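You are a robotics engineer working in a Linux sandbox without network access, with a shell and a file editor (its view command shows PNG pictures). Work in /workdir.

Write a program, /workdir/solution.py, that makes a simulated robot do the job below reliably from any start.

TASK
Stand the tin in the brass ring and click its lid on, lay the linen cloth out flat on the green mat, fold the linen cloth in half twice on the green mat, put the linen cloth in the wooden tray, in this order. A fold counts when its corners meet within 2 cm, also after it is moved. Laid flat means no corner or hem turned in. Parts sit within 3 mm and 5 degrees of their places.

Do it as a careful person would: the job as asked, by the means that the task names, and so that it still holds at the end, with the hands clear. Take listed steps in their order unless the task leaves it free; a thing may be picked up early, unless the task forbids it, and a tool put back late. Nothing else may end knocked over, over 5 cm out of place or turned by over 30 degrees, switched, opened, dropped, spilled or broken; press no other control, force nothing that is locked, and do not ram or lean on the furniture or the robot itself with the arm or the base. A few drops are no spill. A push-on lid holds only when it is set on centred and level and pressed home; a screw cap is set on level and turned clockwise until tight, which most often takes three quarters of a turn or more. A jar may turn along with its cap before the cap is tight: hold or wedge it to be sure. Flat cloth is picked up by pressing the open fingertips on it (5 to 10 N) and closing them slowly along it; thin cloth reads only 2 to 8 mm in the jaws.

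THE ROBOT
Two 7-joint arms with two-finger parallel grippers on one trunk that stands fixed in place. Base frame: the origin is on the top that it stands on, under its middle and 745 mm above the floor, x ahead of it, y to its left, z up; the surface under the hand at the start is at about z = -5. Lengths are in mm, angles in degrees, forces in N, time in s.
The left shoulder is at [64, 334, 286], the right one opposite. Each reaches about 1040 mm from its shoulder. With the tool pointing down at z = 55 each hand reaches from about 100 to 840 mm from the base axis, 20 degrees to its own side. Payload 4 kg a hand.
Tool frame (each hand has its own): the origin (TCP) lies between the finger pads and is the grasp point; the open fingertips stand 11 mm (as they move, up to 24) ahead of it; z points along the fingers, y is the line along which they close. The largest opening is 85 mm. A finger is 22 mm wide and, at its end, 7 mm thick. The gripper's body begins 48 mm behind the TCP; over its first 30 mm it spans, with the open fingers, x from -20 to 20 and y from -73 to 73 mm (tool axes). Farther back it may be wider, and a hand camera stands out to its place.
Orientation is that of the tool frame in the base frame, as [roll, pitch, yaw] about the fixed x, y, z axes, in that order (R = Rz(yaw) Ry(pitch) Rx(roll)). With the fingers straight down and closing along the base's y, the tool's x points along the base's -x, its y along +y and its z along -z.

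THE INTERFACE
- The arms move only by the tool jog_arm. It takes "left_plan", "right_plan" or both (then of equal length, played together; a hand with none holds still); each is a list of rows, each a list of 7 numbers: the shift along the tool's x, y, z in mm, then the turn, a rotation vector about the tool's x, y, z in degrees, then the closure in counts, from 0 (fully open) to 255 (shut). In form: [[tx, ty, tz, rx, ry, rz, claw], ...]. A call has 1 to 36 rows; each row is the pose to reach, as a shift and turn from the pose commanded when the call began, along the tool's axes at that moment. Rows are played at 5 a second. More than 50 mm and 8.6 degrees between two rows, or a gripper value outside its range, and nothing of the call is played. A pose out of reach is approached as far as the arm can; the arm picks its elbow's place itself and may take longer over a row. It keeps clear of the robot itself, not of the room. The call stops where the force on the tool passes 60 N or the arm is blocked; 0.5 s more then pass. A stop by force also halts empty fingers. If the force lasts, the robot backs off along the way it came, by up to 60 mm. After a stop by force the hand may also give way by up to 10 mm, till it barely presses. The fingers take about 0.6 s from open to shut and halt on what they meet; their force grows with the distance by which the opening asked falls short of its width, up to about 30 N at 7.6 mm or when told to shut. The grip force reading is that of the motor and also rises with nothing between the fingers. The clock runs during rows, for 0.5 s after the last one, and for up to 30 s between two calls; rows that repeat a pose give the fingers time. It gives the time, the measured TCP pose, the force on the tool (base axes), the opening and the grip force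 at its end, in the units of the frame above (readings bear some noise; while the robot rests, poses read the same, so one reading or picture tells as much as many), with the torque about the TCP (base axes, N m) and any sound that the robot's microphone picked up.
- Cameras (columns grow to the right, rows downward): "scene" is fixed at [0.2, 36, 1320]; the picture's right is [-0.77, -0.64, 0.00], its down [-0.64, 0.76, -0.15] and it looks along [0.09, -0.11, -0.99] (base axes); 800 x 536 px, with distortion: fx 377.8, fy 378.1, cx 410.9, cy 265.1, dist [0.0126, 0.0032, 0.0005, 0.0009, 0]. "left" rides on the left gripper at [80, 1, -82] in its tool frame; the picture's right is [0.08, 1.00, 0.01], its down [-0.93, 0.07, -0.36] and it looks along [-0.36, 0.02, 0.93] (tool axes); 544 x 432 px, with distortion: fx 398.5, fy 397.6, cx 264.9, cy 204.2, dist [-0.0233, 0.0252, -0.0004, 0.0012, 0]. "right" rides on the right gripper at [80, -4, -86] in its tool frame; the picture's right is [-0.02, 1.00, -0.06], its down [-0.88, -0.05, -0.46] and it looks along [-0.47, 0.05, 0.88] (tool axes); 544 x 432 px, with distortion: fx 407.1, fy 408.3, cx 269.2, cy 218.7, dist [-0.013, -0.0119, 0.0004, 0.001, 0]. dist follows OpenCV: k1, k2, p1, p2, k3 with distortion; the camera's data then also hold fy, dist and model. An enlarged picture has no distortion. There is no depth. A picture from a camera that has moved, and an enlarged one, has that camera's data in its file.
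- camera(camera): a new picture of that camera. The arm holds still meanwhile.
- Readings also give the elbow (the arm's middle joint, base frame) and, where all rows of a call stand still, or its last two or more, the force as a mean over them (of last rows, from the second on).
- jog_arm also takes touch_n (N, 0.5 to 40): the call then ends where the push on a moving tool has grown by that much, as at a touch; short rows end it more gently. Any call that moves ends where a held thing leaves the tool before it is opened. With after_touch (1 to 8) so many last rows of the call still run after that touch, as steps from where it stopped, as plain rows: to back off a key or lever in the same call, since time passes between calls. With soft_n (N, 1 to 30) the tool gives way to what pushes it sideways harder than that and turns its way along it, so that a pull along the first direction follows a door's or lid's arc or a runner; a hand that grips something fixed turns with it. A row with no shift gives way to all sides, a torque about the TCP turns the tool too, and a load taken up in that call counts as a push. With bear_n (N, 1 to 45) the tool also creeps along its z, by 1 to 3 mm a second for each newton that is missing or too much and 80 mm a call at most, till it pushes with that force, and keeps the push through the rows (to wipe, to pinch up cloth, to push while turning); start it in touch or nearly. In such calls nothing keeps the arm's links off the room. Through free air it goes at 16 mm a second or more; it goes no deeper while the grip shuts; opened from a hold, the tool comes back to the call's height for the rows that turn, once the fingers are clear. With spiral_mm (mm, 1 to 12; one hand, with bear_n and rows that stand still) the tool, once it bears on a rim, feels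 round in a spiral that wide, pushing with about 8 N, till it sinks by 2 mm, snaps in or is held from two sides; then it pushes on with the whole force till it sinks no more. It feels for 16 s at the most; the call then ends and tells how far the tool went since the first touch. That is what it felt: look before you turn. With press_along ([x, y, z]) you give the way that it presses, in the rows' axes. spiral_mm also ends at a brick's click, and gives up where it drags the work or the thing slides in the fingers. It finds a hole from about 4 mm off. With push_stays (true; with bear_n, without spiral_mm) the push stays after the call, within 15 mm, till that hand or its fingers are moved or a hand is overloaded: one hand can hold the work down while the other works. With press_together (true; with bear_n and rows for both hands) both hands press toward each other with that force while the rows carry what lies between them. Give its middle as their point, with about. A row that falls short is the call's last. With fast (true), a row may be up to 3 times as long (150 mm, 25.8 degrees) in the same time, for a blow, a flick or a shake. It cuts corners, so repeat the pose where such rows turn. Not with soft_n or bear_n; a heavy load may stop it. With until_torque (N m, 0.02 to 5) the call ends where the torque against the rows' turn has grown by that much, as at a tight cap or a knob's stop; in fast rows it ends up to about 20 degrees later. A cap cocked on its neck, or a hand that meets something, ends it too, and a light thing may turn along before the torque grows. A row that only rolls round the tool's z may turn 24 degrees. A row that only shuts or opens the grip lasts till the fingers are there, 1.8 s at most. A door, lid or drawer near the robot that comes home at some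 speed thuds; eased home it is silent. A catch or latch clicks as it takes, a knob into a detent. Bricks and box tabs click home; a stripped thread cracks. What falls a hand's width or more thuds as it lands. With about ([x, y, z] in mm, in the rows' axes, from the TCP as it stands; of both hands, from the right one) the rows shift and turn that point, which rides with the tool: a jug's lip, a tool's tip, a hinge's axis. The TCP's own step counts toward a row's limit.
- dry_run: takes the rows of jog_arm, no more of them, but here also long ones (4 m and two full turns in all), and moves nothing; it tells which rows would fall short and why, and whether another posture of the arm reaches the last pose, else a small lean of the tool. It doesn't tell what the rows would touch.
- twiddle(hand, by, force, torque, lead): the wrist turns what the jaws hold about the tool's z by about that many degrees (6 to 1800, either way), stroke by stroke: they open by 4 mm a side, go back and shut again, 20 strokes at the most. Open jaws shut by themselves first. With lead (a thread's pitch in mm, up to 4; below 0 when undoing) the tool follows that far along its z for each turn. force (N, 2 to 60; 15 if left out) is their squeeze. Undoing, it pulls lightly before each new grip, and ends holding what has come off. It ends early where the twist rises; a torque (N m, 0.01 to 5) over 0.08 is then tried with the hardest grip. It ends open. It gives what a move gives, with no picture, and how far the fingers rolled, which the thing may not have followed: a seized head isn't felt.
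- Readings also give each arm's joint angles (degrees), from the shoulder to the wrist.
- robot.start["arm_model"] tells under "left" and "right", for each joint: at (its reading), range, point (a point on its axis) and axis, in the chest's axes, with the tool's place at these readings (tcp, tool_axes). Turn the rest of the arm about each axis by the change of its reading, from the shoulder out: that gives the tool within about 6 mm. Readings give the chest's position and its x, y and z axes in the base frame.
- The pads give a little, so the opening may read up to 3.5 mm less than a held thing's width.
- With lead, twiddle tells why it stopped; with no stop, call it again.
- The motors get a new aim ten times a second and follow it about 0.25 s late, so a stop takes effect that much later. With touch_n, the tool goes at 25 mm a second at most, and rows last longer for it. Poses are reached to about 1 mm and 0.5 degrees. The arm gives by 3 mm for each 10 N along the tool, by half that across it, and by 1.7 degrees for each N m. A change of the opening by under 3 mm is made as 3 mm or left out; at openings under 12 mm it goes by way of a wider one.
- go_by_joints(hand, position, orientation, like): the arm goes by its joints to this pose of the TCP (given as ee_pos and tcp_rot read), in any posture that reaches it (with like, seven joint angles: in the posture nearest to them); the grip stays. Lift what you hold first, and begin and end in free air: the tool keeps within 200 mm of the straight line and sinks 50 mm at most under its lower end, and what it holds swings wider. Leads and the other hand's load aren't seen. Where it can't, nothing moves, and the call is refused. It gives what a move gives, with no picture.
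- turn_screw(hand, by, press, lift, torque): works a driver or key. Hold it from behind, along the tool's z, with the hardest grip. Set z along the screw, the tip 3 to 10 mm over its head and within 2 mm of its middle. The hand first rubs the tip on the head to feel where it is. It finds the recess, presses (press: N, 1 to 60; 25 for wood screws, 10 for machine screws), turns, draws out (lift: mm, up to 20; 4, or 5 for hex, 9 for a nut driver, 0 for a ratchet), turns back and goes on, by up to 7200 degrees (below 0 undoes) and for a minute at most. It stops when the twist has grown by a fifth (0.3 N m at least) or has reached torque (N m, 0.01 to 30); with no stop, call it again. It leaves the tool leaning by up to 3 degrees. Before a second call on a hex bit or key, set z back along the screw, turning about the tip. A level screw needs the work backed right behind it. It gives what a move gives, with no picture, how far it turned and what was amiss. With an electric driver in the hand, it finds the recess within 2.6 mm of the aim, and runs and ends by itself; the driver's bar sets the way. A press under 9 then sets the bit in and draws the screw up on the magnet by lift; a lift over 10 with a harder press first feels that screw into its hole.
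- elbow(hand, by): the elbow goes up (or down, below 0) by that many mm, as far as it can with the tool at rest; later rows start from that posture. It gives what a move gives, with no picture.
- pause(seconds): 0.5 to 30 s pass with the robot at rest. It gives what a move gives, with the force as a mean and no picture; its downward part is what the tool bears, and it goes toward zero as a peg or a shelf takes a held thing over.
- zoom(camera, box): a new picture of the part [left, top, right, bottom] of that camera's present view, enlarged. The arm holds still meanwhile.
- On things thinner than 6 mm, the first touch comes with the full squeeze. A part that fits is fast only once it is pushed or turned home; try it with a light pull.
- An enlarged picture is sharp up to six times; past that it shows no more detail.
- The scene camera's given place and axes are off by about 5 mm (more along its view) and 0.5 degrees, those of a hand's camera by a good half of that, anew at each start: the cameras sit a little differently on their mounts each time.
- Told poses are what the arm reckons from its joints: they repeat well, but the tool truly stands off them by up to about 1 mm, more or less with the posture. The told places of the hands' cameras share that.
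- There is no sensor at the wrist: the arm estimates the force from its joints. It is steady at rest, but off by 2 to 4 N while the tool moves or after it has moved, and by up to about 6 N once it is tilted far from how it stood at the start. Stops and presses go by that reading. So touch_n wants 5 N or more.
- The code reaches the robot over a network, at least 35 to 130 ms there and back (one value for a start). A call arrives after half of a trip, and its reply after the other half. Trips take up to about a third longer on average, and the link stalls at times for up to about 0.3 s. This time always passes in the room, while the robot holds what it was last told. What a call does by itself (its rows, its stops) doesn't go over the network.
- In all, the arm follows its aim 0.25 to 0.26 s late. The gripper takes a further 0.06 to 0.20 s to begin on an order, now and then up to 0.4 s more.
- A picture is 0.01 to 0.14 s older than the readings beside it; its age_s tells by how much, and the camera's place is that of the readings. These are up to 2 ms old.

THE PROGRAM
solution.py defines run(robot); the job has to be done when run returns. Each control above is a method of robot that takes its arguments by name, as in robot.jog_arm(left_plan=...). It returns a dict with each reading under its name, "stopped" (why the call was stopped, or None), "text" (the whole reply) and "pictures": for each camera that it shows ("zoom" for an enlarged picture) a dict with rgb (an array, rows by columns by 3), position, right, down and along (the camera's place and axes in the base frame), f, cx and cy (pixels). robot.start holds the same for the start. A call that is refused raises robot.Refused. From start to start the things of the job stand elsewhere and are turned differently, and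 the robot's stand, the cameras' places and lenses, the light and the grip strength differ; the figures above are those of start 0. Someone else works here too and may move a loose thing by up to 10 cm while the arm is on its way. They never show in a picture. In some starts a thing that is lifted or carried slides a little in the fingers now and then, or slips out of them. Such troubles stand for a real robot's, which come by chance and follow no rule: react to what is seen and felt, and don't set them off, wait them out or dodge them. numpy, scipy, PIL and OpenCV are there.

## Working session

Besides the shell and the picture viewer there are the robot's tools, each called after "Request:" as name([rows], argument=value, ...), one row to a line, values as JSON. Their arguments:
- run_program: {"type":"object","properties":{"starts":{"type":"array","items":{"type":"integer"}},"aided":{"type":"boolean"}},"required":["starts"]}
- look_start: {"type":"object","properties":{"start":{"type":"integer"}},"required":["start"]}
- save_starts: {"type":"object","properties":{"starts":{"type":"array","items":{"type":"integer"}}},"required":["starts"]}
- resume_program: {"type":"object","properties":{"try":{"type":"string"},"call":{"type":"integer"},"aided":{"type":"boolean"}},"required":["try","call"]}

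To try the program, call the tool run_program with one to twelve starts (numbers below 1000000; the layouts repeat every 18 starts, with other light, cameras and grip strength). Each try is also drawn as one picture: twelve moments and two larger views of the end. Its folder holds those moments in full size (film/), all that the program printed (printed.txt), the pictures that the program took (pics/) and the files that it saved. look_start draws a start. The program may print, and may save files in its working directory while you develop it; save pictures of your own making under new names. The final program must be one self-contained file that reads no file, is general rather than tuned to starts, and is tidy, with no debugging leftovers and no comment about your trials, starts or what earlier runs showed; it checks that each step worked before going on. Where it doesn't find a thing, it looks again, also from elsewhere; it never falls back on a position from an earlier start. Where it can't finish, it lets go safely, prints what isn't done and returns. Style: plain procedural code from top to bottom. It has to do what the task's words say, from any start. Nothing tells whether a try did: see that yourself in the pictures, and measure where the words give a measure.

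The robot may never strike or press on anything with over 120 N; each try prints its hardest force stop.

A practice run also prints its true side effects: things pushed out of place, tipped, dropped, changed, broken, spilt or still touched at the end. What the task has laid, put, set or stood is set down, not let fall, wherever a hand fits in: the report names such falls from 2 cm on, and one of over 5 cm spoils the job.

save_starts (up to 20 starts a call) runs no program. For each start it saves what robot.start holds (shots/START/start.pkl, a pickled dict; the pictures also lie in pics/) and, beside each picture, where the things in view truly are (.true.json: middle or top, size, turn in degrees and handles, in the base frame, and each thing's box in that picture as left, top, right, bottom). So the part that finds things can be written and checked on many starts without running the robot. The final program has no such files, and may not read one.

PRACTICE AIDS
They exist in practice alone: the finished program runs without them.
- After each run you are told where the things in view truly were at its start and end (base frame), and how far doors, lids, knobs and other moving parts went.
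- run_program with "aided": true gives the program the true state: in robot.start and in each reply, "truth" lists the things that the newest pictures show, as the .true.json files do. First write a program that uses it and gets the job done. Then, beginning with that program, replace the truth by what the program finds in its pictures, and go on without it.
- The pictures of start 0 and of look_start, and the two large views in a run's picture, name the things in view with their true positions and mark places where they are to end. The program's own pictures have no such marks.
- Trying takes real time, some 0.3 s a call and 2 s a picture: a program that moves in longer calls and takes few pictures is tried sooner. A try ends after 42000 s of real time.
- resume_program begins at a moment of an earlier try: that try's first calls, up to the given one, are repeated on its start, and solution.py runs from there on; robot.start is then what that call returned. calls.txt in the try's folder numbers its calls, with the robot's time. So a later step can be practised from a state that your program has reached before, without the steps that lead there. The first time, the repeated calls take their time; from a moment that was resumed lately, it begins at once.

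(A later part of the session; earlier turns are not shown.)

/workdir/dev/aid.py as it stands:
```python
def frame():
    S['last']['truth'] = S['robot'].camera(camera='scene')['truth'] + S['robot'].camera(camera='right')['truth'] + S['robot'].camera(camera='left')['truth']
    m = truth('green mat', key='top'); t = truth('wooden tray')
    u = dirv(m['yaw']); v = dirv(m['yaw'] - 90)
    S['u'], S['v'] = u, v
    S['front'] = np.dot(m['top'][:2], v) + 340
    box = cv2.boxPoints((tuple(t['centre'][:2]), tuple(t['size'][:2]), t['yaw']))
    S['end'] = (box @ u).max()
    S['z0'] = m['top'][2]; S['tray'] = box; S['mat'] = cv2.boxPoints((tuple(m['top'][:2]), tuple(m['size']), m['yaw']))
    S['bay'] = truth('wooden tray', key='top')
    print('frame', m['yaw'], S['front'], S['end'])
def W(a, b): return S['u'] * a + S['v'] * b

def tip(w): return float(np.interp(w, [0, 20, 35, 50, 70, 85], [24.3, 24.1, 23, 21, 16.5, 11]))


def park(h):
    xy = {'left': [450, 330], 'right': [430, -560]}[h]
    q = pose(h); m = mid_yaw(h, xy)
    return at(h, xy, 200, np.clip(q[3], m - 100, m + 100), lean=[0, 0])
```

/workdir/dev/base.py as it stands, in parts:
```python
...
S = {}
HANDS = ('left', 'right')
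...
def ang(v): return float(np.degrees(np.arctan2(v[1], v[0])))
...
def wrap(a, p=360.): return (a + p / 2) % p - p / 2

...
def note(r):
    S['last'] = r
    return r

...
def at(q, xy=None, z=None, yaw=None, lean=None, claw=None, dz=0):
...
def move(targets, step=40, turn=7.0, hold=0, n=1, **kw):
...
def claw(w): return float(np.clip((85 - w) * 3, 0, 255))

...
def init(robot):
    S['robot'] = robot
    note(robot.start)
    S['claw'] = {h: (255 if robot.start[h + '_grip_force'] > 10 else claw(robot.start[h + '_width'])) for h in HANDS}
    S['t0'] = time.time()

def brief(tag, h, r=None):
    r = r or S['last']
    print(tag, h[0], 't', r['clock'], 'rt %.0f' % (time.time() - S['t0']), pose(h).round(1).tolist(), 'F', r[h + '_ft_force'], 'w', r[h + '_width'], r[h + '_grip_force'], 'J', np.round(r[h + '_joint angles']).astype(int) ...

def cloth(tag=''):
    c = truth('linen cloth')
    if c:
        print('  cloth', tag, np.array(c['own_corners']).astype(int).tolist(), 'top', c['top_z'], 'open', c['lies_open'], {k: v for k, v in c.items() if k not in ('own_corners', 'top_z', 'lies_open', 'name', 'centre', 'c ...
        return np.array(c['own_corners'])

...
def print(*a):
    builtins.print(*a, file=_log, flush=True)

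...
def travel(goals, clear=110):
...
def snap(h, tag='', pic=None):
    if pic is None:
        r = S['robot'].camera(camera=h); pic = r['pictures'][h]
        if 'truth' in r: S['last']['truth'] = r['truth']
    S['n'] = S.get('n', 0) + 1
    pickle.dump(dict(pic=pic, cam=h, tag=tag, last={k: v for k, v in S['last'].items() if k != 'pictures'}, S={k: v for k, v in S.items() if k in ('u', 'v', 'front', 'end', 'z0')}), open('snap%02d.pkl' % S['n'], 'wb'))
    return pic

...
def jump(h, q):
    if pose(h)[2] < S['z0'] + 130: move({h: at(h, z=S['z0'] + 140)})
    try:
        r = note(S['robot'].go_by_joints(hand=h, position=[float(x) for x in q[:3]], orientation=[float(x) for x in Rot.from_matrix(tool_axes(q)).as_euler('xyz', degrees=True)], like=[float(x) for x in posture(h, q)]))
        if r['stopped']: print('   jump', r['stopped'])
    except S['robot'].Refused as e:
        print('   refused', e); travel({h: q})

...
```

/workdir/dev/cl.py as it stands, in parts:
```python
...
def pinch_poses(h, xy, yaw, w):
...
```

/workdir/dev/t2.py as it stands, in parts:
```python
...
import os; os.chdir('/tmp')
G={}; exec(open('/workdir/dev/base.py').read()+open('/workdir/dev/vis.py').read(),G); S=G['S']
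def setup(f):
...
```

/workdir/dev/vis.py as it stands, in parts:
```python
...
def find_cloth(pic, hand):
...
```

Request:
run_program(starts=[0,1,3,4,5,7,9,10,11,12,14,16], aided=true)

```text
start 0: the program ran to its end; ended at 235 s after 77 calls; force stops 0; side effects: none; picture: runs/006_start0/film.png
truly, at the start (base frame, mm): wooden tray middle [666.0, -292.0, 7.0], turned 144.0 degrees; wax tin middle [653.0, -318.0, 16.0], turned 144.0 degrees; tin lid middle [590.0, -261.0, 7.0], turned 144.0 degrees; linen cloth middle [444.0, -433.0, 14.0], its own corners [[457.0, -403.0, -5.0], [445.0, -303.0, 8.0], [365.0, -499.0, -5.0], [478.0, -511.0, -5.0]], 28% lying open; green mat top [101.0, -75.0, -5.0], turned 139.0 degrees; wooden tray top [635.0, -269.0, 1.0], turned 144.0 degrees; letter i block middle [655.0, -537.0, 6.0], turned 164.0 degrees; wooden reglet middle [666.0, -614.0, 6.0], turned 139.0 degrees; metal furniture bar middle [660.0, -664.0, 6.0], turned 141.0 degrees; spring quoin middle [606.0, -728.0, 12.0], turned 87.0 degrees; star block middle [728.0, -530.0, 6.0], turned 172.0 degrees
truly, at the end (base frame, mm): wooden tray middle [666.0, -292.0, 7.0], turned 144.0 degrees; wax tin middle [653.0, -318.0, 16.0], turned 144.0 degrees; tin lid middle [590.0, -261.0, 7.0], turned 144.0 degrees; linen cloth middle [286.0, -24.0, 6.0], its own corners [[343.0, -10.0, -5.0], [191.0, -89.0, 5.0], [339.0, 117.0, 8.0], [204.0, -74.0, 15.0]], 25% lying open; green mat top [101.0, -75.0, -5.0], turned 139.0 degrees; wooden tray top [635.0, -269.0, 1.0], turned 144.0 degrees

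start 1: the program ran to its end; ended at 233 s after 79 calls; force stops 0; side effects: none; picture: runs/006_start1/film.png
truly, at the start (base frame, mm): wooden tray middle [588.0, -295.0, 5.0], turned 134.0 degrees; wax tin middle [569.0, -322.0, 15.0], turned 134.0 degrees; tin lid middle [515.0, -250.0, 5.0], turned 134.0 degrees; linen cloth middle [436.0, -510.0, 15.0], its own corners [[452.0, -484.0, -7.0], [451.0, -386.0, -3.0], [346.0, -565.0, -7.0], [467.0, -601.0, 3.0]], 27% lying open; green mat top [59.0, -36.0, -7.0], turned 134.0 degrees; wooden tray top [559.0, -265.0, -1.0], turned 134.0 degrees; spring quoin middle [434.0, -676.0, 10.0], turned 157.0 degrees; metal furniture bar middle [499.0, -657.0, 3.0], turned 127.0 degrees; letter i block middle [555.0, -537.0, 4.0], turned 110.0 degrees; wooden reglet middle [590.0, -638.0, 3.0], turned 151.0 degrees; star block middle [653.0, -540.0, 3.0], turned 112.0 degrees
truly, at the end (base frame, mm): wooden tray middle [588.0, -295.0, 5.0], turned 134.0 degrees; wax tin middle [569.0, -322.0, 15.0], turned 134.0 degrees; tin lid middle [515.0, -250.0, 5.0], turned 134.0 degrees; linen cloth middle [407.0, -165.0, 10.0], its own corners [[297.0, -204.0, -7.0], [537.0, -118.0, 22.0], [524.0, -287.0, 6.0], [350.0, -123.0, -7.0]], 40% lying open; green mat top [59.0, -36.0, -7.0], turned 134.0 degrees; wooden tray top [559.0, -265.0, -1.0], turned 134.0 degrees

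start 3: the program ran to its end; ended at 233 s after 78 calls; force stops 0; side effects: none; picture: runs/006_start3/film.png
truly, at the start (base frame, mm): wooden tray middle [683.0, -161.0, 8.0], turned 149.0 degrees; wax tin middle [672.0, -189.0, 17.0], turned 149.0 degrees; tin lid middle [604.0, -136.0, 8.0], turned 149.0 degrees; linen cloth middle [493.0, -361.0, 17.0], its own corners [[508.0, -340.0, -4.0], [500.0, -236.0, 10.0], [395.0, -400.0, -4.0], [558.0, -458.0, -4.0]], 27% lying open; green mat top [123.0, -26.0, -4.0], turned 145.0 degrees; wooden tray top [650.0, -141.0, 2.0], turned 149.0 degrees
truly, at the end (base frame, mm): wooden tray middle [683.0, -161.0, 8.0], turned 149.0 degrees; wax tin middle [672.0, -189.0, 17.0], turned 149.0 degrees; tin lid middle [604.0, -136.0, 8.0], turned 149.0 degrees; linen cloth middle [268.0, 33.0, 9.0], its own corners [[135.0, -4.0, -3.0], [332.0, 192.0, 0.0], [149.0, -34.0, -1.0], [309.0, -28.0, -4.0]], 31% lying open; green mat top [123.0, -26.0, -4.0], turned 145.0 degrees; wooden tray top [650.0, -141.0, 2.0], turned 149.0 degrees

start 4: the program ran to its end; ended at 299 s after 78 calls; force stops 0; side effects: none; picture: runs/006_start4/film.png
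truly, at the start (base frame, mm): wooden tray middle [644.0, -445.0, 6.0], turned 128.0 degrees; wax tin middle [623.0, -469.0, 16.0], turned 128.0 degrees; tin lid middle [576.0, -392.0, 6.0], turned 128.0 degrees; linen cloth middle [450.0, -635.0, 16.0], its own corners [[475.0, -615.0, -6.0], [486.0, -520.0, 1.0], [343.0, -680.0, -6.0], [489.0, -713.0, -6.0]], 25% lying open; green mat top [128.0, -130.0, -6.0], turned 129.0 degrees; wooden tray top [619.0, -413.0, 0.0], turned 128.0 degrees; letter i block middle [558.0, -634.0, 5.0], turned 102.0 degrees; metal furniture bar middle [517.0, -777.0, 4.0], turned 118.0 degrees; spring quoin middle [460.0, -862.0, 10.0], turned 130.0 degrees; star block middle [663.0, -690.0, 4.0], turned 137.0 degrees
truly, at the end (base frame, mm): wooden tray middle [644.0, -445.0, 6.0], turned 128.0 degrees; wax tin middle [623.0, -469.0, 16.0], turned 128.0 degrees; tin lid middle [576.0, -392.0, 6.0], turned 128.0 degrees; linen cloth middle [402.0, -203.0, 5.0], its own corners [[422.0, -168.0, -6.0], [274.0, -242.0, 3.0], [553.0, -187.0, -6.0], [417.0, -267.0, -6.0]], 25% lying open; green mat top [128.0, -130.0, -6.0], turned 129.0 degrees; wooden tray top [619.0, -413.0, 0.0], turned 128.0 degrees

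start 5: the program ran to its end; ended at 250 s after 79 calls; force stops 0; side effects: none; picture: runs/006_start5/film.png
truly, at the start (base frame, mm): wooden tray middle [606.0, -463.0, 4.0], turned 131.0 degrees; wax tin middle [588.0, -484.0, 12.0], turned 131.0 degrees; tin lid middle [543.0, -418.0, 4.0], turned 131.0 degrees; linen cloth middle [386.0, -656.0, 11.0], its own corners [[420.0, -635.0, -7.0], [411.0, -532.0, 19.0], [271.0, -677.0, -7.0], [414.0, -756.0, -7.0]], 27% lying open; green mat top [107.0, -165.0, -7.0], turned 130.0 degrees; wooden tray top [583.0, -436.0, -1.0], turned 131.0 degrees; letter i block middle [561.0, -643.0, 5.0], turned 159.0 degrees; wooden reglet middle [545.0, -733.0, 3.0], turned 156.0 degrees; star block middle [664.0, -702.0, 5.0], turned 172.0 degrees
truly, at the end (base frame, mm): wooden tray middle [606.0, -463.0, 4.0], turned 131.0 degrees; wax tin middle [588.0, -484.0, 12.0], turned 131.0 degrees; tin lid middle [543.0, -418.0, 4.0], turned 131.0 degrees; linen cloth middle [302.0, -145.0, 0.0], its own corners [[513.0, -141.0, -7.0], [277.0, -343.0, -7.0], [109.0, -148.0, -6.0], [351.0, -17.0, -5.0]], 77% lying open; green mat top [107.0, -165.0, -7.0], turned 130.0 degrees; wooden tray top [583.0, -436.0, -1.0], turned 131.0 degrees

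start 7: the program ran to its end; ended at 248 s after 80 calls; force stops 0; side effects: none; picture: runs/006_start7/film.png
truly, at the start (base frame, mm): wooden tray middle [578.0, -338.0, 10.0], turned 135.0 degrees; wax tin middle [560.0, -363.0, 19.0], turned 135.0 degrees; tin lid middle [508.0, -296.0, 10.0], turned 135.0 degrees; linen cloth middle [355.0, -462.0, 21.0], its own corners [[385.0, -455.0, -1.0], [392.0, -357.0, -1.0], [260.0, -506.0, -1.0], [355.0, -572.0, -1.0]], 27% lying open; green mat top [57.0, -70.0, -2.0], turned 132.0 degrees; wooden tray top [551.0, -311.0, 4.0], turned 135.0 degrees; letter i block middle [577.0, -566.0, 9.0], turned 169.0 degrees; wooden reglet middle [560.0, -661.0, 8.0], turned 144.0 degrees; metal furniture bar middle [500.0, -695.0, 8.0], turned 121.0 degrees; star block middle [604.0, -628.0, 9.0], turned 132.0 degrees; spring quoin middle [438.0, -757.0, 16.0], turned 88.0 degrees; letter b block middle [674.0, -620.0, 10.0], turned 157.0 degrees
truly, at the end (base frame, mm): wooden tray middle [578.0, -338.0, 10.0], turned 135.0 degrees; wax tin middle [560.0, -363.0, 19.0], turned 135.0 degrees; tin lid middle [508.0, -296.0, 10.0], turned 135.0 degrees; linen cloth middle [362.0, -90.0, 2.0], its own corners [[297.0, 93.0, 9.0], [157.0, -105.0, 0.0], [396.0, -309.0, 10.0], [493.0, -136.0, 11.0]], 73% lying open; green mat top [57.0, -70.0, -2.0], turned 132.0 degrees; wooden tray top [551.0, -311.0, 4.0], turned 135.0 degrees

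start 9: the program ran to its end; ended at 221 s after 77 calls; force stops 0; side effects: none; picture: runs/006_start9/film.png
truly, at the start (base frame, mm): wooden tray middle [582.0, -451.0, 11.0], turned 124.0 degrees; wax tin middle [560.0, -472.0, 20.0], turned 124.0 degrees; tin lid middle [521.0, -396.0, 11.0], turned 124.0 degrees; linen cloth middle [359.0, -578.0, 18.0], its own corners [[376.0, -556.0, -1.0], [399.0, -478.0, -1.0], [245.0, -593.0, -1.0], [384.0, -677.0, -1.0]], 26% lying open; green mat top [123.0, -92.0, -1.0], turned 121.0 degrees; wooden tray top [561.0, -419.0, 5.0], turned 124.0 degrees; letter i block middle [476.0, -680.0, 10.0], turned 83.0 degrees; star block middle [549.0, -692.0, 10.0], turned 92.0 degrees; wooden reglet middle [507.0, -782.0, 10.0], turned 116.0 degrees; metal furniture bar middle [422.0, -813.0, 10.0], turned 107.0 degrees; spring quoin middle [363.0, -858.0, 17.0], turned 81.0 degrees; letter b block middle [625.0, -787.0, 10.0], turned 94.0 degrees
truly, at the end (base frame, mm): wooden tray middle [582.0, -451.0, 11.0], turned 124.0 degrees; wax tin middle [560.0, -472.0, 20.0], turned 124.0 degrees; tin lid middle [521.0, -396.0, 11.0], turned 124.0 degrees; linen cloth middle [414.0, -301.0, 10.0], its own corners [[326.0, -378.0, 2.0], [393.0, -292.0, -1.0], [393.0, -356.0, 14.0], [541.0, -245.0, 3.0]], 32% lying open; green mat top [123.0, -92.0, -1.0], turned 121.0 degrees; wooden tray top [561.0, -419.0, 5.0], turned 124.0 degrees

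start 10: the program ran to its end; ended at 264 s after 79 calls; force stops 0; side effects: none; picture: runs/006_start10/film.png
truly, at the start (base frame, mm): wooden tray middle [495.0, -425.0, 12.0], turned 128.0 degrees; wax tin middle [474.0, -448.0, 21.0], turned 128.0 degrees; tin lid middle [428.0, -372.0, 12.0], turned 128.0 degrees; linen cloth middle [252.0, -601.0, 22.0], its own corners [[280.0, -612.0, 0.0], [328.0, -510.0, 14.0], [151.0, -623.0, 0.0], [274.0, -681.0, 0.0]], 23% lying open; green mat top [24.0, -88.0, -1.0], turned 123.0 degrees; wooden tray top [471.0, -393.0, 6.0], turned 128.0 degrees; letter i block middle [406.0, -661.0, 11.0], turned 155.0 degrees; wooden reglet middle [387.0, -721.0, 9.0], turned 147.0 degrees; star block middle [502.0, -705.0, 11.0], turned 101.0 degrees; spring quoin middle [308.0, -780.0, 17.0], turned 109.0 degrees
truly, at the end (base frame, mm): wooden tray middle [495.0, -425.0, 12.0], turned 128.0 degrees; wax tin middle [474.0, -448.0, 21.0], turned 128.0 degrees; tin lid middle [428.0, -372.0, 12.0], turned 128.0 degrees; linen cloth middle [337.0, -225.0, 13.0], its own corners [[291.0, -346.0, 2.0], [199.0, -220.0, 0.0], [390.0, -232.0, 22.0], [261.0, -211.0, 38.0]], 35% lying open; green mat top [24.0, -88.0, -1.0], turned 123.0 degrees; wooden tray top [471.0, -393.0, 6.0], turned 128.0 degrees

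start 11: the program ran to its end; ended at 254 s after 79 calls; force stops 0; side effects: none; picture: runs/006_start11/film.png
truly, at the start (base frame, mm): wooden tray middle [605.0, -405.0, 3.0], turned 131.0 degrees; wax tin middle [586.0, -428.0, 12.0], turned 131.0 degrees; tin lid middle [538.0, -358.0, 3.0], turned 131.0 degrees; linen cloth middle [375.0, -548.0, 8.0], its own corners [[408.0, -547.0, -9.0], [447.0, -437.0, 0.0], [305.0, -570.0, -3.0], [378.0, -665.0, -9.0]], 31% lying open; green mat top [97.0, -93.0, -9.0], turned 128.0 degrees; wooden tray top [580.0, -376.0, -3.0], turned 131.0 degrees; letter i block middle [541.0, -580.0, 2.0], turned 148.0 degrees; wooden reglet middle [525.0, -688.0, 0.0], turned 121.0 degrees; star block middle [639.0, -689.0, 3.0], turned 164.0 degrees; metal furniture bar middle [530.0, -787.0, 1.0], turned 120.0 degrees; spring quoin middle [431.0, -842.0, 7.0], turned 146.0 degrees; letter b block middle [650.0, -768.0, 3.0], turned 152.0 degrees
truly, at the end (base frame, mm): wooden tray middle [605.0, -405.0, 3.0], turned 131.0 degrees; wax tin middle [586.0, -428.0, 12.0], turned 131.0 degrees; tin lid middle [538.0, -358.0, 3.0], turned 131.0 degrees; linen cloth middle [393.0, -232.0, 5.0], its own corners [[349.0, -234.0, -9.0], [274.0, -226.0, -8.0], [460.0, -184.0, -3.0], [401.0, -263.0, -9.0]], 23% lying open; green mat top [97.0, -93.0, -9.0], turned 128.0 degrees; wooden tray top [580.0, -376.0, -3.0], turned 131.0 degrees

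start 12: the program ran to its end; ended at 303 s after 79 calls; force stops 0; side effects: none; picture: runs/006_start12/film.png
truly, at the start (base frame, mm): wooden tray middle [540.0, -444.0, 5.0], turned 124.0 degrees; wax tin middle [518.0, -465.0, 14.0], turned 124.0 degrees; tin lid middle [478.0, -388.0, 5.0], turned 124.0 degrees; linen cloth middle [331.0, -637.0, 13.0], its own corners [[353.0, -601.0, -6.0], [351.0, -508.0, 10.0], [254.0, -707.0, 6.0], [360.0, -739.0, -6.0]], 28% lying open; green mat top [35.0, -116.0, -7.0], turned 128.0 degrees; wooden tray top [518.0, -412.0, -1.0], turned 124.0 degrees; letter i block middle [470.0, -654.0, 5.0], turned 130.0 degrees; metal furniture bar middle [431.0, -726.0, 3.0], turned 118.0 degrees; star block middle [573.0, -693.0, 6.0], turned 163.0 degrees; wooden reglet middle [504.0, -770.0, 3.0], turned 115.0 degrees; spring quoin middle [419.0, -870.0, 10.0], turned 138.0 degrees
truly, at the end (base frame, mm): wooden tray middle [518.0, -443.0, 5.0], turned 125.0 degrees; wax tin middle [506.0, -464.0, 14.0], turned 125.0 degrees; tin lid middle [464.0, -389.0, 5.0], turned 125.0 degrees; linen cloth middle [381.0, -299.0, 8.0], its own corners [[289.0, -357.0, -6.0], [452.0, -210.0, -3.0], [256.0, -309.0, -4.0], [366.0, -291.0, -6.0]], 29% lying open; green mat top [35.0, -116.0, -7.0], turned 128.0 degrees; wooden tray top [496.0, -411.0, -1.0], turned 125.0 degrees

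start 14: the program ran to its end; ended at 253 s after 78 calls; force stops 0; side effects: none; picture: runs/006_start14/film.png
truly, at the start (base frame, mm): wooden tray middle [628.0, -475.0, 7.0], turned 128.0 degrees; wax tin middle [608.0, -502.0, 17.0], turned 128.0 degrees; tin lid middle [560.0, -424.0, 7.0], turned 128.0 degrees; linen cloth middle [424.0, -641.0, 14.0], its own corners [[449.0, -617.0, -5.0], [435.0, -523.0, 13.0], [332.0, -717.0, -5.0], [484.0, -691.0, -5.0]], 27% lying open; green mat top [120.0, -165.0, -6.0], turned 129.0 degrees; wooden tray top [603.0, -443.0, 1.0], turned 128.0 degrees; letter i block middle [537.0, -673.0, 5.0], turned 84.0 degrees; wooden reglet middle [556.0, -779.0, 4.0], turned 129.0 degrees; spring quoin middle [439.0, -847.0, 11.0], turned -180.0 degrees; metal furniture bar middle [533.0, -862.0, 5.0], turned 114.0 degrees; star block middle [679.0, -723.0, 7.0], turned 141.0 degrees; letter b block middle [673.0, -828.0, 6.0], turned 89.0 degrees
truly, at the end (base frame, mm): wooden tray middle [628.0, -475.0, 7.0], turned 128.0 degrees; wax tin middle [608.0, -502.0, 17.0], turned 128.0 degrees; tin lid middle [560.0, -424.0, 7.0], turned 128.0 degrees; linen cloth middle [330.0, -130.0, 1.0], its own corners [[235.0, 78.0, 1.0], [332.0, -125.0, -5.0], [461.0, -306.0, 6.0], [301.0, -106.0, -5.0]], 43% lying open; green mat top [120.0, -165.0, -6.0], turned 129.0 degrees; wooden tray top [603.0, -443.0, 1.0], turned 128.0 degrees

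start 16: the program ran to its end; ended at 267 s after 80 calls; force stops 0; side effects: none; picture: runs/006_start16/film.png
truly, at the start (base frame, mm): wooden tray middle [658.0, -556.0, 3.0], turned 125.0 degrees; wax tin middle [636.0, -577.0, 12.0], turned 125.0 degrees; tin lid middle [595.0, -501.0, 3.0], turned 125.0 degrees; linen cloth middle [443.0, -681.0, 11.0], its own corners [[457.0, -765.0, -7.0], [475.0, -554.0, -9.0], [439.0, -618.0, -9.0], [463.0, -734.0, -9.0]], 25% lying open; green mat top [127.0, -156.0, -9.0], turned 125.0 degrees; wooden tray top [636.0, -524.0, -3.0], turned 125.0 degrees; letter i block middle [528.0, -686.0, 2.0], turned 136.0 degrees; star block middle [592.0, -784.0, 3.0], turned 109.0 degrees; spring quoin middle [408.0, -848.0, 8.0], turned 72.0 degrees; wooden reglet middle [553.0, -828.0, 0.0], turned 112.0 degrees; metal furniture bar middle [493.0, -852.0, 1.0], turned 120.0 degrees; letter b block middle [661.0, -817.0, 2.0], turned 145.0 degrees
truly, at the end (base frame, mm): wooden tray middle [658.0, -556.0, 3.0], turned 125.0 degrees; wax tin middle [636.0, -577.0, 12.0], turned 125.0 degrees; tin lid middle [595.0, -501.0, 3.0], turned 125.0 degrees; linen cloth middle [299.0, -114.0, 0.0], its own corners [[335.0, -10.0, 0.0], [212.0, -154.0, -2.0], [270.0, -119.0, 0.0], [218.0, -78.0, 4.0]], 28% lying open; green mat top [127.0, -156.0, -9.0], turned 125.0 degrees; wooden tray top [636.0, -524.0, -3.0], turned 125.0 degrees
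```

```bash
cd /workdir; head -40 runs/006_start0/log.txt | grep -v "stopped in row" | cut -c1-200; grep -h "reach\|short\|refused\|jump" runs/006*/log.txt | cut -c1-200 | sort | uniq -c; cd dev; python3 t2.py '006*' free 6 0:36
```

```text
frame 139.0 349.6587434113333 -536.378721583976
  cloth  [[457, -403, -5], [445, -303, 8], [365, -499, -5], [478, -511, -5]] top 70.0 open 0.28 {}
park l t 3.1 rt 4 [449.8, 330.3, 199.7, 80.1, 0.0, 0.1, 0.0] F [-0.2, -0.6, -1.0] w 85.1 0.1 J [0, 18, 0, 106, 0, 56, 100]
[  0.  18.   0. 106.   0.  56. 100.]
down r t 19.3 rt 25 [445.8, -328.1, 17.9, 269.7, -0.1, -0.2, 123.0] F [-0.1, -2.0, 1.7] w 43.7 0.0 J [0, 38, 0, 118, 1, 24, 88]
pinch r t 22.5 rt 37 [445.9, -328.7, 19.7, 269.5, 0.3, -0.0, 255.0] F [0.3, -1.7, 4.4] w 1.7 22.9 J [0, 38, -1, 118, 1, 23, 89]
[  0.  38.   0. 119.   0.  23.  89.]
dragged r t 33.4 rt 75 [485.0, -172.9, 32.8, 269.6, -0.0, 0.0, 255.0] F [1.1, 0.8, 1.8] w 1.7 22.4 J [13, 42, -10, 104, 12, 35, 59]
  cloth free [[263, -28, -4], [509, -195, -5], [307, -15, -2], [197, 24, -5]] top 28.0 open 0.38 {}
pair 1.44 [361.  42.] [ 510. -197.] c 0.01 0.00 q 0.74 turn 17
down l t 49.9 rt 96 [338.1, 23.7, 20.7, 39.1, 0.0, -0.0, 153.0] F [-0.9, 1.5, 1.3] w 33.6 0.1 J [46, 40, -2, 113, 3, 27, 91]
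down r t 51.5 rt 102 [480.9, -203.0, 19.9, 193.3, -0.1, 0.2, 153.0] F [0.5, -1.8, 1.9] w 33.9 0.4 J [16, 42, 0, 108, 0, 31, -3]
pinch l t 55.1 rt 118 [339.2, 23.1, 21.6, 39.1, 0.1, -0.0, 255.0] F [-0.4, 0.9, 4.3] w 1.7 30.0 J [46, 40, -2, 113, 3, 28, 91]
pinch r t 55.1 rt 118 [480.5, -203.1, 20.8, 193.4, 0.1, 0.3, 255.0] F [-0.4, -0.2, 3.5] w 2.0 29.7 J [16, 42, 0, 108, 0, 30, -3]
up l t 59.3 rt 136 [249.9, -18.6, 357.9, 55.8, -0.1, -0.0, 255.0] F [-1.1, 0.3, -0.4] w 1.7 29.5 J [56, 12, -6, 84, 1, 84, 62]
up r t 59.3 rt 136 [445.0, -186.7, 357.2, 210.0, 0.1, -0.4, 255.0] F [1.3, -0.3, -0.7] w 2.0 30.5 J [17, 14, -5, 82, 1, 85, 8]
taut l t 62.5 rt 147 [230.4, -1.4, 359.0, 55.9, -0.0, -0.2, 255.0] F [1.9, -1.8, 0.3] w 1.7 30.4 J [57, 8, -7, 88, 1, 84, 60]
taut r t 62.5 rt 147 [464.1, -202.8, 357.1, 210.2, -0.2, -0.1, 255.0] F [-0.9, 2.0, -1.4] w 2.0 29.3 J [15, 16, -4, 79, 1, 86, 12]
span 268 308
  cloth taut [[209, -61, 314], [488, -192, 327], [354, -157, 149], [239, 6, 89]] top 357.0 open 0.17 {}
laid l t 68.3 rt 165 [334.9, 113.9, 41.1, 56.4, 0.1, 0.1, 255.0] F [0.3, -1.1, -0.4] w 1.7 29.7 J [34, 33, -5, 124, 8, 23, 78]
laid r t 68.3 rt 165 [561.7, -85.7, 41.4, 210.3, -0.1, -0.2, 255.0] F [-0.6, -0.8, -0.6] w 2.0 29.8 J [24, 50, -3, 81, 3, 49, 2]
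  cloth laid [[313, 65, -4], [586, -74, 12], [352, -159, -4], [179, -41, -5]] top 36.0 open 0.53 {}
  cloth free [[309, 62, -4], [588, -88, -3], [352, -159, -4], [179, -40, -5]] top 28.0 open 0.55 {}
pair 1.94 [173. -37.] [ 353. -199.] c 0.95 0.00 q 0.76 turn 1
down l t 96.7 rt 192 [202.6, -36.2, 19.8, 183.1, 0.1, -0.1, 153.0] F [-0.9, 2.1, 1.3] w 32.8 0.5 J [69, 38, 1, 117, -1, 24, -71]
down r t 98.5 rt 197 [352.5, -169.4, 19.6, 92.6, 0.0, -0.2, 153.0] F [-0.8, -0.5, 2.7] w 33.9 0.2 J [30, 35, 2, 128, -3, 17, -113]
pinch l t 106.6 rt 236 [202.7, -37.2, 20.4, 183.1, 0.0, -0.1, 255.0] F [-0.4, 2.5, 2.6] w 0.0 24.2 J [69, 38, 0, 117, -1, 25, -71]
pinch r t 106.6 rt 236 [352.4, -169.2, 20.9, 92.6, 0.2, -0.1, 255.0] F [-0.6, 1.0, 5.9] w 5.3 3.6 J [30, 35, 2, 128, -3, 17, -113]
up l t 110.8 rt 250 [275.4, -40.5, 357.8, 183.5, 0.1, 0.2, 255.0] F [0.1, 0.1, -1.2] w 0.0 24.2 J [62, 16, 2, 78, 0, 86, -63]
up r t 110.8 rt 250 [418.9, -166.2, 357.3, 93.5, -0.4, 0.1, 255.0] F [-0.1, 0.7, -0.5] w 1.7 30.3 J [30, 11, 7, 84, -2, 85, -109]
laid l t 116.5 rt 270 [373.2, 78.2, 40.5, 183.6, -0.3, -0.1, 255.0] F [-0.6, 0.0, 0.7] w 0.0 24.4 J [40, 36, 2, 115, -3, 29, -40]
laid r t 116.5 rt 270 [525.5, -52.2, 40.5, 93.5, 0.3, 0.0, 255.0] F [0.7, -0.3, 1.2] w 1.7 29.5 J [33, 48, 4, 86, -4, 46, -114]
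  cloth laid [[415, -154, -5], [345, -186, 3], [508, -26, 46], [337, -232, 34]] top 46.0 open 0.24 {}
0 0.02 286 65
0.02 0.1 40 12
0.1 0.3 33 12
0.3 0.5 22 16
0.5 0.7 19 10
0.7 1.1 19 14
```

View /workdir/out/m1.png

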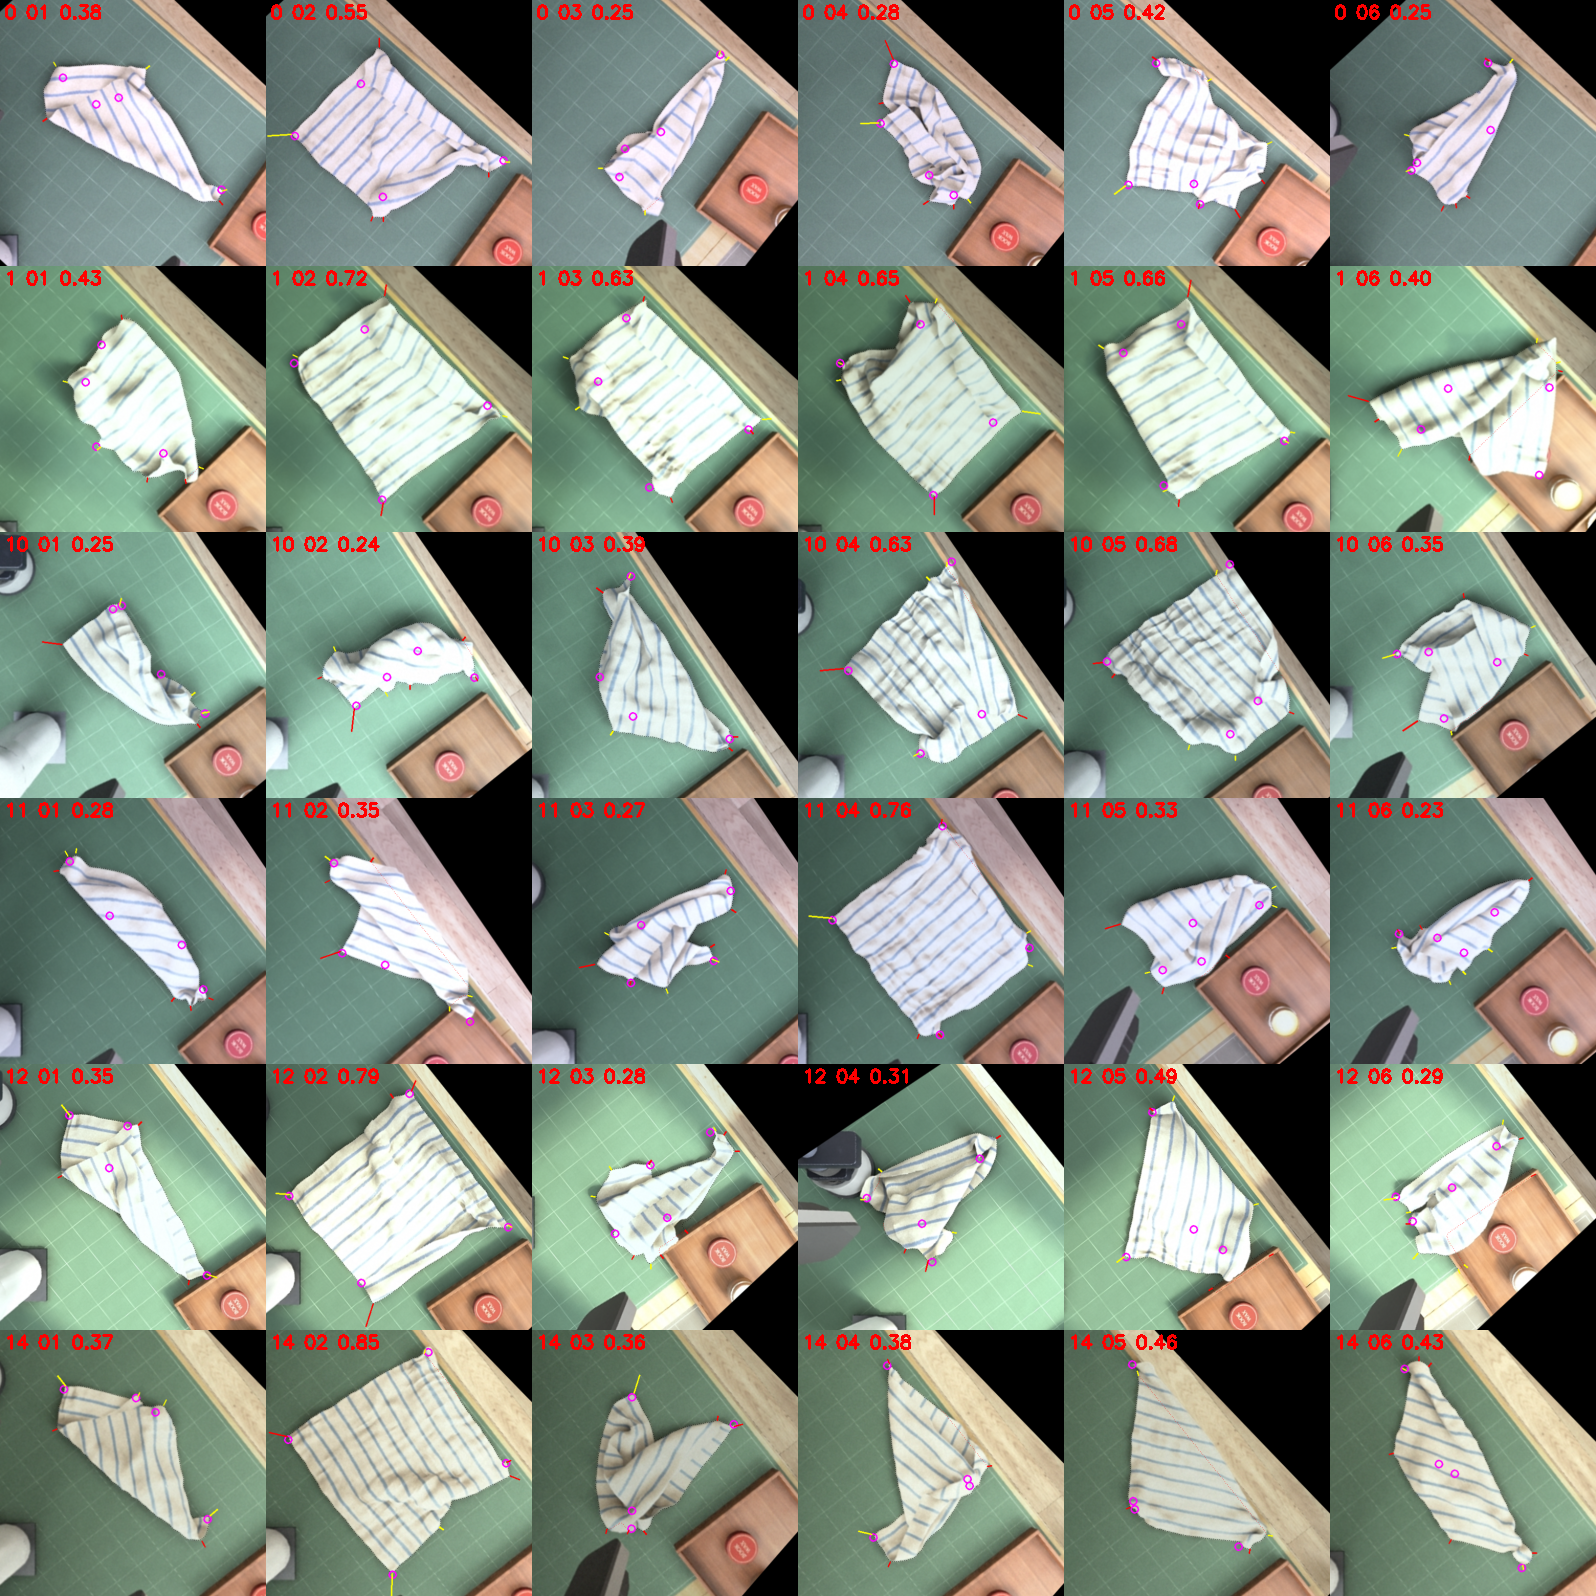

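```bash
cd /workdir; python3 - <<'E'
import glob,re
for d in sorted(glob.glob('runs/006*')):
    out=[]
    for l in open(d+'/log.txt'):
        m=re.match(r'(pinch|up|taut|laid) (.) .* F \[(.*)\] w ([\d.]+) ([\d.]+)',l)
        if l.startswith('pair'): out.append('\n   '+l[l.index('c '):].split(' q')[0])
        if l.startswith('span'): out.append(l.strip())
        if m:
            F=eval(m[3]); 
            out.append(('%s Fz%.0f w%s'%(m[2],F[2],m[4]) if m[1]=='pinch' else m[1][0]+m[4])+(' g'+m[5] if not out else ''))
    print(d,' '.join(out))
E
```

```text
runs/006_start0 r Fz4 w1.7 g22.9 
   c 0.01 0.00 l Fz4 w1.7 r Fz4 w2.0 u1.7 u2.0 t1.7 t2.0 span 268 308 l1.7 l2.0 
   c 0.95 0.00 l Fz3 w0.0 r Fz6 w5.3 u0.0 u1.7 l0.0 l1.7 r Fz6 w7.3 
   c 0.81 0.00 l Fz4 w2.0 r Fz5 w10.4 u2.0 u9.2 t2.0 t9.2 span 251 329 l2.0 l9.2 
   c 0.02 0.47 l Fz6 w2.0 r Fz4 w0.0 u2.0 u0.0 l2.0 l0.0
runs/006_start1 r Fz8 w5.1 g5.0 
   c 0.01 0.00 l Fz5 w1.6 r Fz6 w2.0 u1.6 u2.0 t1.6 t2.0 span 199 242 l1.6 l2.0 
   c 0.00 0.44 l Fz5 w2.0 r Fz7 w0.8 u2.0 u0.4 l2.0 l0.4 
   c 0.00 0.01 l Fz5 w4.3 r Fz6 w4.7 u2.0 u2.0 t2.0 t2.0 span 223 224 l2.0 l2.0 
   c 0.00 0.65 l Fz6 w2.0 r Fz6 w1.2 u2.0 u0.8 t2.0 t0.8 span 265 268 l2.0 l0.8 
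   c 0.07 0.13 l Fz5 w9.0 r Fz7 w5.1 u0.0 u1.6 l0.0 l1.6
runs/006_start10 r Fz6 w2.5 g14.9 
   c 0.76 0.01 l Fz3 w0.0 r Fz6 w8.7 u0.0 u3.9 l0.0 l3.9 
   c 0.00 0.93 l Fz4 w2.5 r Fz6 w2.0 u2.0 u2.0 t2.0 t2.0 span 228 356 l2.0 l2.0 
   c 0.16 0.02 l Fz5 w8.1 r Fz7 w7.3 u2.0 u2.0 t2.0 t2.0 span 232 249 l2.0 l2.0 
   c 0.95 0.04 l Fz6 w2.0 r Fz6 w2.8 u2.0 u2.8 t2.0 t2.8 span 210 228 l2.0 l2.8 
   c 0.26 0.02 l Fz3 w0.0 r Fz6 w7.3 u0.0 u2.0 l0.0 l2.0
runs/006_start11 r Fz3 w8.0 g4.5 
   c 0.05 0.00 l Fz5 w2.4 r Fz4 w1.8 u2.4 u1.8 t2.1 t1.8 span 310 390 l2.1 l1.8 
   c 0.07 0.82 l Fz3 w2.1 r Fz5 w0.0 u2.1 u0.0 l2.1 l0.0 
   c 0.01 0.57 l Fz2 w2.1 r Fz5 w7.3 u2.1 u1.8 t2.1 t1.8 span 259 280 l2.1 l1.8 
   c 0.90 0.01 l Fz3 w0.7 r Fz5 w2.1 u0.7 u2.1 t0.0 t2.1 span 251 268 l0.0 l2.1 
   c 0.00 0.09 l Fz5 w0.0 r Fz4 w1.8 u0.0 u1.8 l0.0 l1.8
runs/006_start12 r Fz5 w1.5 g44.3 
   c 0.00 0.29 l Fz5 w1.5 r Fz6 w1.5 u1.5 u1.5 t1.5 t1.5 span 290 297 l1.5 l1.5 
   c 0.43 0.94 l Fz2 w0.0 r Fz6 w1.5 u0.0 u1.5 l0.0 l1.5 
   c 0.02 0.02 l Fz3 w1.5 r Fz4 w30.0 u1.5 u30.0 t1.5 t30.0 span 234 395 l1.5 l30.0 
   c 0.02 0.35 l Fz4 w2.4 r Fz4 w6.0 u2.4 u2.1 t2.4 t2.4 span 218 241 l2.4 l2.4 
   c 0.03 0.19 l Fz3 w0.0 r Fz7 w1.5 u0.0 u1.5 l0.0 l1.5
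runs/006_start14 r Fz5 w1.5 g31.6 
   c 0.08 0.26 l Fz3 w1.9 r Fz4 w1.5 u1.5 u1.5 t1.9 t1.5 span 226 270 l1.5 l1.5 
   c 0.69 0.92 l Fz5 w0.0 r Fz6 w1.5 u0.0 u1.5 l0.0 l1.5 
   c 0.22 0.00 l Fz4 w1.9 r Fz9 w6.3 u1.9 u2.2 t1.9 t2.2 span 239 235 l1.9 l2.2 
   c 0.01 0.48 l Fz6 w2.2 r Fz5 w1.9 u3.0 u1.9 t3.0 t1.9 span 318 420 l3.0 l1.9 r Fz5 w8.1
runs/006_start16 r Fz4 w1.6 g24.9 
   c 0.01 0.04 l Fz4 w2.1 r Fz6 w6.0 u2.1 u1.6 t2.1 t1.6 span 261 287 l2.1 l1.6 
   c 0.00 0.60 l Fz3 w5.5 r Fz6 w1.6 u2.1 u1.6 t2.1 t1.6 span 278 275 l2.1 l1.6 
   c 0.01 0.00 l Fz4 w2.3 r Fz3 w1.6 u2.3 u1.6 t2.3 t1.6 span 236 253 l2.3 l1.6 
   c 0.81 0.01 l Fz3 w4.4 r Fz6 w1.2 u1.6 u0.7 t1.6 t0.7 span 247 260 l1.6 l0.7 
   c 0.01 0.00 l Fz4 w9.9 r Fz5 w0.0 u2.1 u0.0 l2.1 l0.0
runs/006_start3 r Fz2 w2.4 g17.6 
   c 0.22 0.00 l Fz4 w1.9 r Fz4 w6.0 u1.9 u1.6 t1.9 t1.6 span 276 303 l1.9 l1.6 
   c 0.60 0.48 l Fz3 w1.9 r Fz5 w0.0 u1.9 u0.0 l1.9 l0.0 
   c 0.53 0.01 l Fz4 w1.9 r Fz6 w1.2 u1.9 u0.0 l1.9 l0.0 
   c 0.01 0.13 l Fz4 w12.8 r Fz4 w6.5 u12.0 u1.9 t12.4 t1.9 span 216 247 l12.0 l1.9 
   c 0.04 0.85 l Fz1 w1.9 r Fz5 w0.0 u1.9 u0.0 l1.9 l0.0
runs/006_start4 r Fz4 w1.5 g30.7 
   c 0.02 0.00 l Fz5 w6.9 r Fz6 w1.5 u2.4 u1.5 t2.4 t1.5 span 273 299 l2.4 l1.5 
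   c 0.00 0.00 l Fz2 w0.0 r Fz5 w1.5 u0.0 u1.5 l0.0 l1.5 
   c 0.41 0.62 l Fz4 w2.0 r Fz6 w0.0 u2.0 u0.0 l2.0 l0.0 
   c 0.00 0.07 l Fz6 w2.0 r Fz4 w2.0 u2.0 u2.0 t2.0 t2.0 span 263 294 l2.0 l2.0 
   c 0.00 0.08 l Fz4 w0.0 r Fz5 w2.0 u0.0 u2.0 l0.0 l2.0
runs/006_start5 r Fz3 w2.3 g31.1 
   c 0.36 0.03 l Fz4 w0.8 r Fz4 w6.8 u0.8 u2.3 t0.5 t2.9 span 262 278 l0.5 l2.3 
   c 0.59 0.74 l Fz4 w1.6 r Fz5 w0.0 u1.6 u0.0 l1.6 l0.0 
   c 0.01 0.03 l Fz7 w0.8 r Fz6 w1.6 u0.8 u1.6 t0.8 t1.6 span 278 324 l0.8 l1.6 
   c 0.00 0.11 l Fz3 w2.3 r Fz4 w0.0 u2.3 u0.0 l2.3 l0.0 
   c 0.00 0.31 l Fz4 w1.6 r Fz4 w1.6 u1.6 u1.6 t1.6 t1.6 span 203 206 l1.6 l1.6
runs/006_start7 r Fz5 w7.3 g5.6 
   c 0.26 0.06 l Fz5 w2.8 r Fz6 w7.7 u2.8 u2.4 t2.8 t2.8 span 178 204 l2.8 l2.8 
   c 0.04 0.00 l Fz4 w5.6 r Fz4 w5.6 u5.2 u2.4 t5.2 t2.4 span 198 254 l5.2 l2.4 
   c 0.81 0.40 l Fz5 w0.0 r Fz3 w6.3 u0.0 u1.8 l0.0 l1.8 
   c 0.01 0.00 l Fz2 w1.8 r Fz6 w1.8 u1.8 u1.8 t1.8 t1.8 span 241 334 l1.8 l1.8 
   c 0.66 0.00 l Fz5 w5.2 r Fz6 w2.1 u1.8 u2.1 t1.8 t2.1 span 290 291 l1.8 l2.1
runs/006_start9 r Fz3 w2.8 g30.9 
   c 0.66 0.00 l Fz6 w2.1 r Fz4 w4.4 u2.1 u2.8 t2.1 t2.8 span 273 338 l2.1 l2.8 r Fz6 w0.0 r Fz6 w2.1 
   c 0.00 0.16 l Fz5 w2.1 r Fz4 w8.5 u2.1 u3.2 t2.1 t3.2 span 326 344 l2.1 l3.2 
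   c 0.41 0.02 l Fz5 w1.2 r Fz4 w2.1 u0.7 u2.1 t0.0 t2.1 span 276 293 l0.0 l2.1
```

```bash
cd /workdir; grep -n camera runs/006_start14/calls.txt | head -8; cat >> dev/aid.py <<'E'

def restore(path):
    d = pickle.load(open(path, 'rb')); st = int(path.split('start')[1].split('/')[0])
    S.update(d['S'])
    T = sum([json.load(open(f'/workdir/shots/{st}/pics/000_{c}.true.json'))['things'] for c in ('scene', 'left', 'right')], [])
    m = [t for t in T if t['name'] == 'green mat'][0]; t = T[0]
    S['mat'] = cv2.boxPoints((tuple(m['top'][:2]), tuple(m['size']), m['yaw'])); S['tray'] = cv2.boxPoints((tuple(t['centre'][:2]), tuple(t['size'][:2]), t['yaw']))
    S['mid'] = W(max(S['end'] + 200, -330), S['front'] - 170)
E
cat > dev/e6.py <<'E'
def trial(h, g, yaw, w, force, steps):
    q = pinch_poses(h, g, yaw, w); q = min(q, key=lambda q: abs(wrap(q[3] - yaw)))
    jump(h, at(q, z=125)); move({h: [at(q, dz=30), at(q, dz=6)]}, step=25)
    move({h: at(q, dz=-7)}, step=2, touch_n=5); brief('down', h)
    move({h: at(h)}, n=2, bear_n=force); brief('bear', h)
    S['robot'].camera(camera=h)
    for x in steps:
        move({h: at(h, claw=claw(x))}, n=2, hold=1, bear_n=force); brief('w%d' % x, h)
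        S['robot'].camera(camera=h)
    cloth()
    move({h: at(h, dz=25)}, step=10); brief('lift', h); S['robot'].camera(camera=h)
    move({h: [at(h, dz=-20), at(h, dz=-20, claw=claw(50))]}, step=10, n=3, hold=1); move({h: at(h, dz=50)}); S['robot'].camera(camera=h); cloth()

def run(robot):
    init(robot); restore('/workdir/runs/006_start14/snap02.pkl')
E
python3 - <<'E'
s=open('/workdir/dev/base.py').read()
s=s.replace("    note(robot.start)\n    S['claw'] = {h: (255 if robot.start[h + '_grip_force'] > 10 else claw(robot.start[h + '_width'])) for h in HANDS}","    r = note(robot.start if 'left_width' in robot.start else robot.pause(seconds=.5))\n    S['claw'] = {h: (255 if r[h + '_grip_force'] > 10 else claw(r[h + '_width'])) for h in HANDS}")
open('/workdir/dev/base.py','w').write(s)
E
cat >> dev/e6.py <<'E'
    cl = find_cloth(snap('right'), 'right'); C = cloth()
    T = sorted(cl['tips'], key=lambda t: -t['corner'])[:2]
    for t in T: print(t['at'], t['inward'])
    T.sort(key=lambda t: t['at'][1])
    travel({'right': park('right')})
    t = T[1]; trial('left', t['at'] + t['inward'] * 30, ang(t['inward']), 34, 8, (24, 12, 0))
    t = T[0]; trial('left', t['at'] + t['inward'] * 45, ang(t['inward']) + 90, 44, 8, (32, 16, 0))
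    t = T[1]; trial('left', t['at'] + t['inward'] * 42, ang(t['inward']), 40, 8, (28, 14, 0))
E
cat dev/base.py dev/vis.py dev/aid.py dev/cl.py dev/e6.py > solution.py
```

```text
1:1 0.1 s camera
2:2 0.2 s camera
3:3 0.3 s camera
12:12 37.5 s camera
16:16 43.5 s camera
29:29 79.7 s camera
41:41 128.7 s camera
54:54 166.8 s camera
```

Request:
resume_program(try="runs/006_start14", call=28, aided=true)

```text
start 14: the program ran to its end; ended at 164 s after 52 calls; force stops 0; side effects: none; picture: runs/007_start14/film.png
truly, at the start (base frame, mm): wooden tray middle [628.0, -475.0, 7.0], turned 128.0 degrees; wax tin middle [608.0, -502.0, 17.0], turned 128.0 degrees; tin lid middle [560.0, -424.0, 7.0], turned 128.0 degrees; linen cloth middle [424.0, -641.0, 14.0], its own corners [[449.0, -617.0, -5.0], [435.0, -523.0, 13.0], [332.0, -717.0, -5.0], [484.0, -691.0, -5.0]], 27% lying open; green mat top [120.0, -165.0, -6.0], turned 129.0 degrees; wooden tray top [603.0, -443.0, 1.0], turned 128.0 degrees; letter i block middle [537.0, -673.0, 5.0], turned 84.0 degrees; wooden reglet middle [556.0, -779.0, 4.0], turned 129.0 degrees; spring quoin middle [439.0, -847.0, 11.0], turned -180.0 degrees; metal furniture bar middle [533.0, -862.0, 5.0], turned 114.0 degrees; star block middle [679.0, -723.0, 7.0], turned 141.0 degrees; letter b block middle [673.0, -828.0, 6.0], turned 89.0 degrees
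truly, at the end (base frame, mm): wooden tray middle [628.0, -475.0, 7.0], turned 128.0 degrees; wax tin middle [608.0, -502.0, 17.0], turned 128.0 degrees; tin lid middle [560.0, -424.0, 7.0], turned 128.0 degrees; linen cloth middle [309.0, -148.0, -3.0], its own corners [[273.0, -366.0, -1.0], [502.0, -136.0, -5.0], [341.0, 71.0, -5.0], [90.0, -107.0, -5.0]], 84% lying open; green mat top [120.0, -165.0, -6.0], turned 129.0 degrees; wooden tray top [603.0, -443.0, 1.0], turned 128.0 degrees; letter i block middle [537.0, -673.0, 5.0], turned 84.0 degrees; wooden reglet middle [556.0, -779.0, 4.0], turned 129.0 degrees; spring quoin middle [439.0, -847.0, 11.0], turned -180.0 degrees; star block middle [679.0, -723.0, 7.0], turned 141.0 degrees; metal furniture bar middle [533.0, -862.0, 5.0], turned 114.0 degrees; letter b block middle [673.0, -828.0, 6.0], turned 89.0 degrees
```

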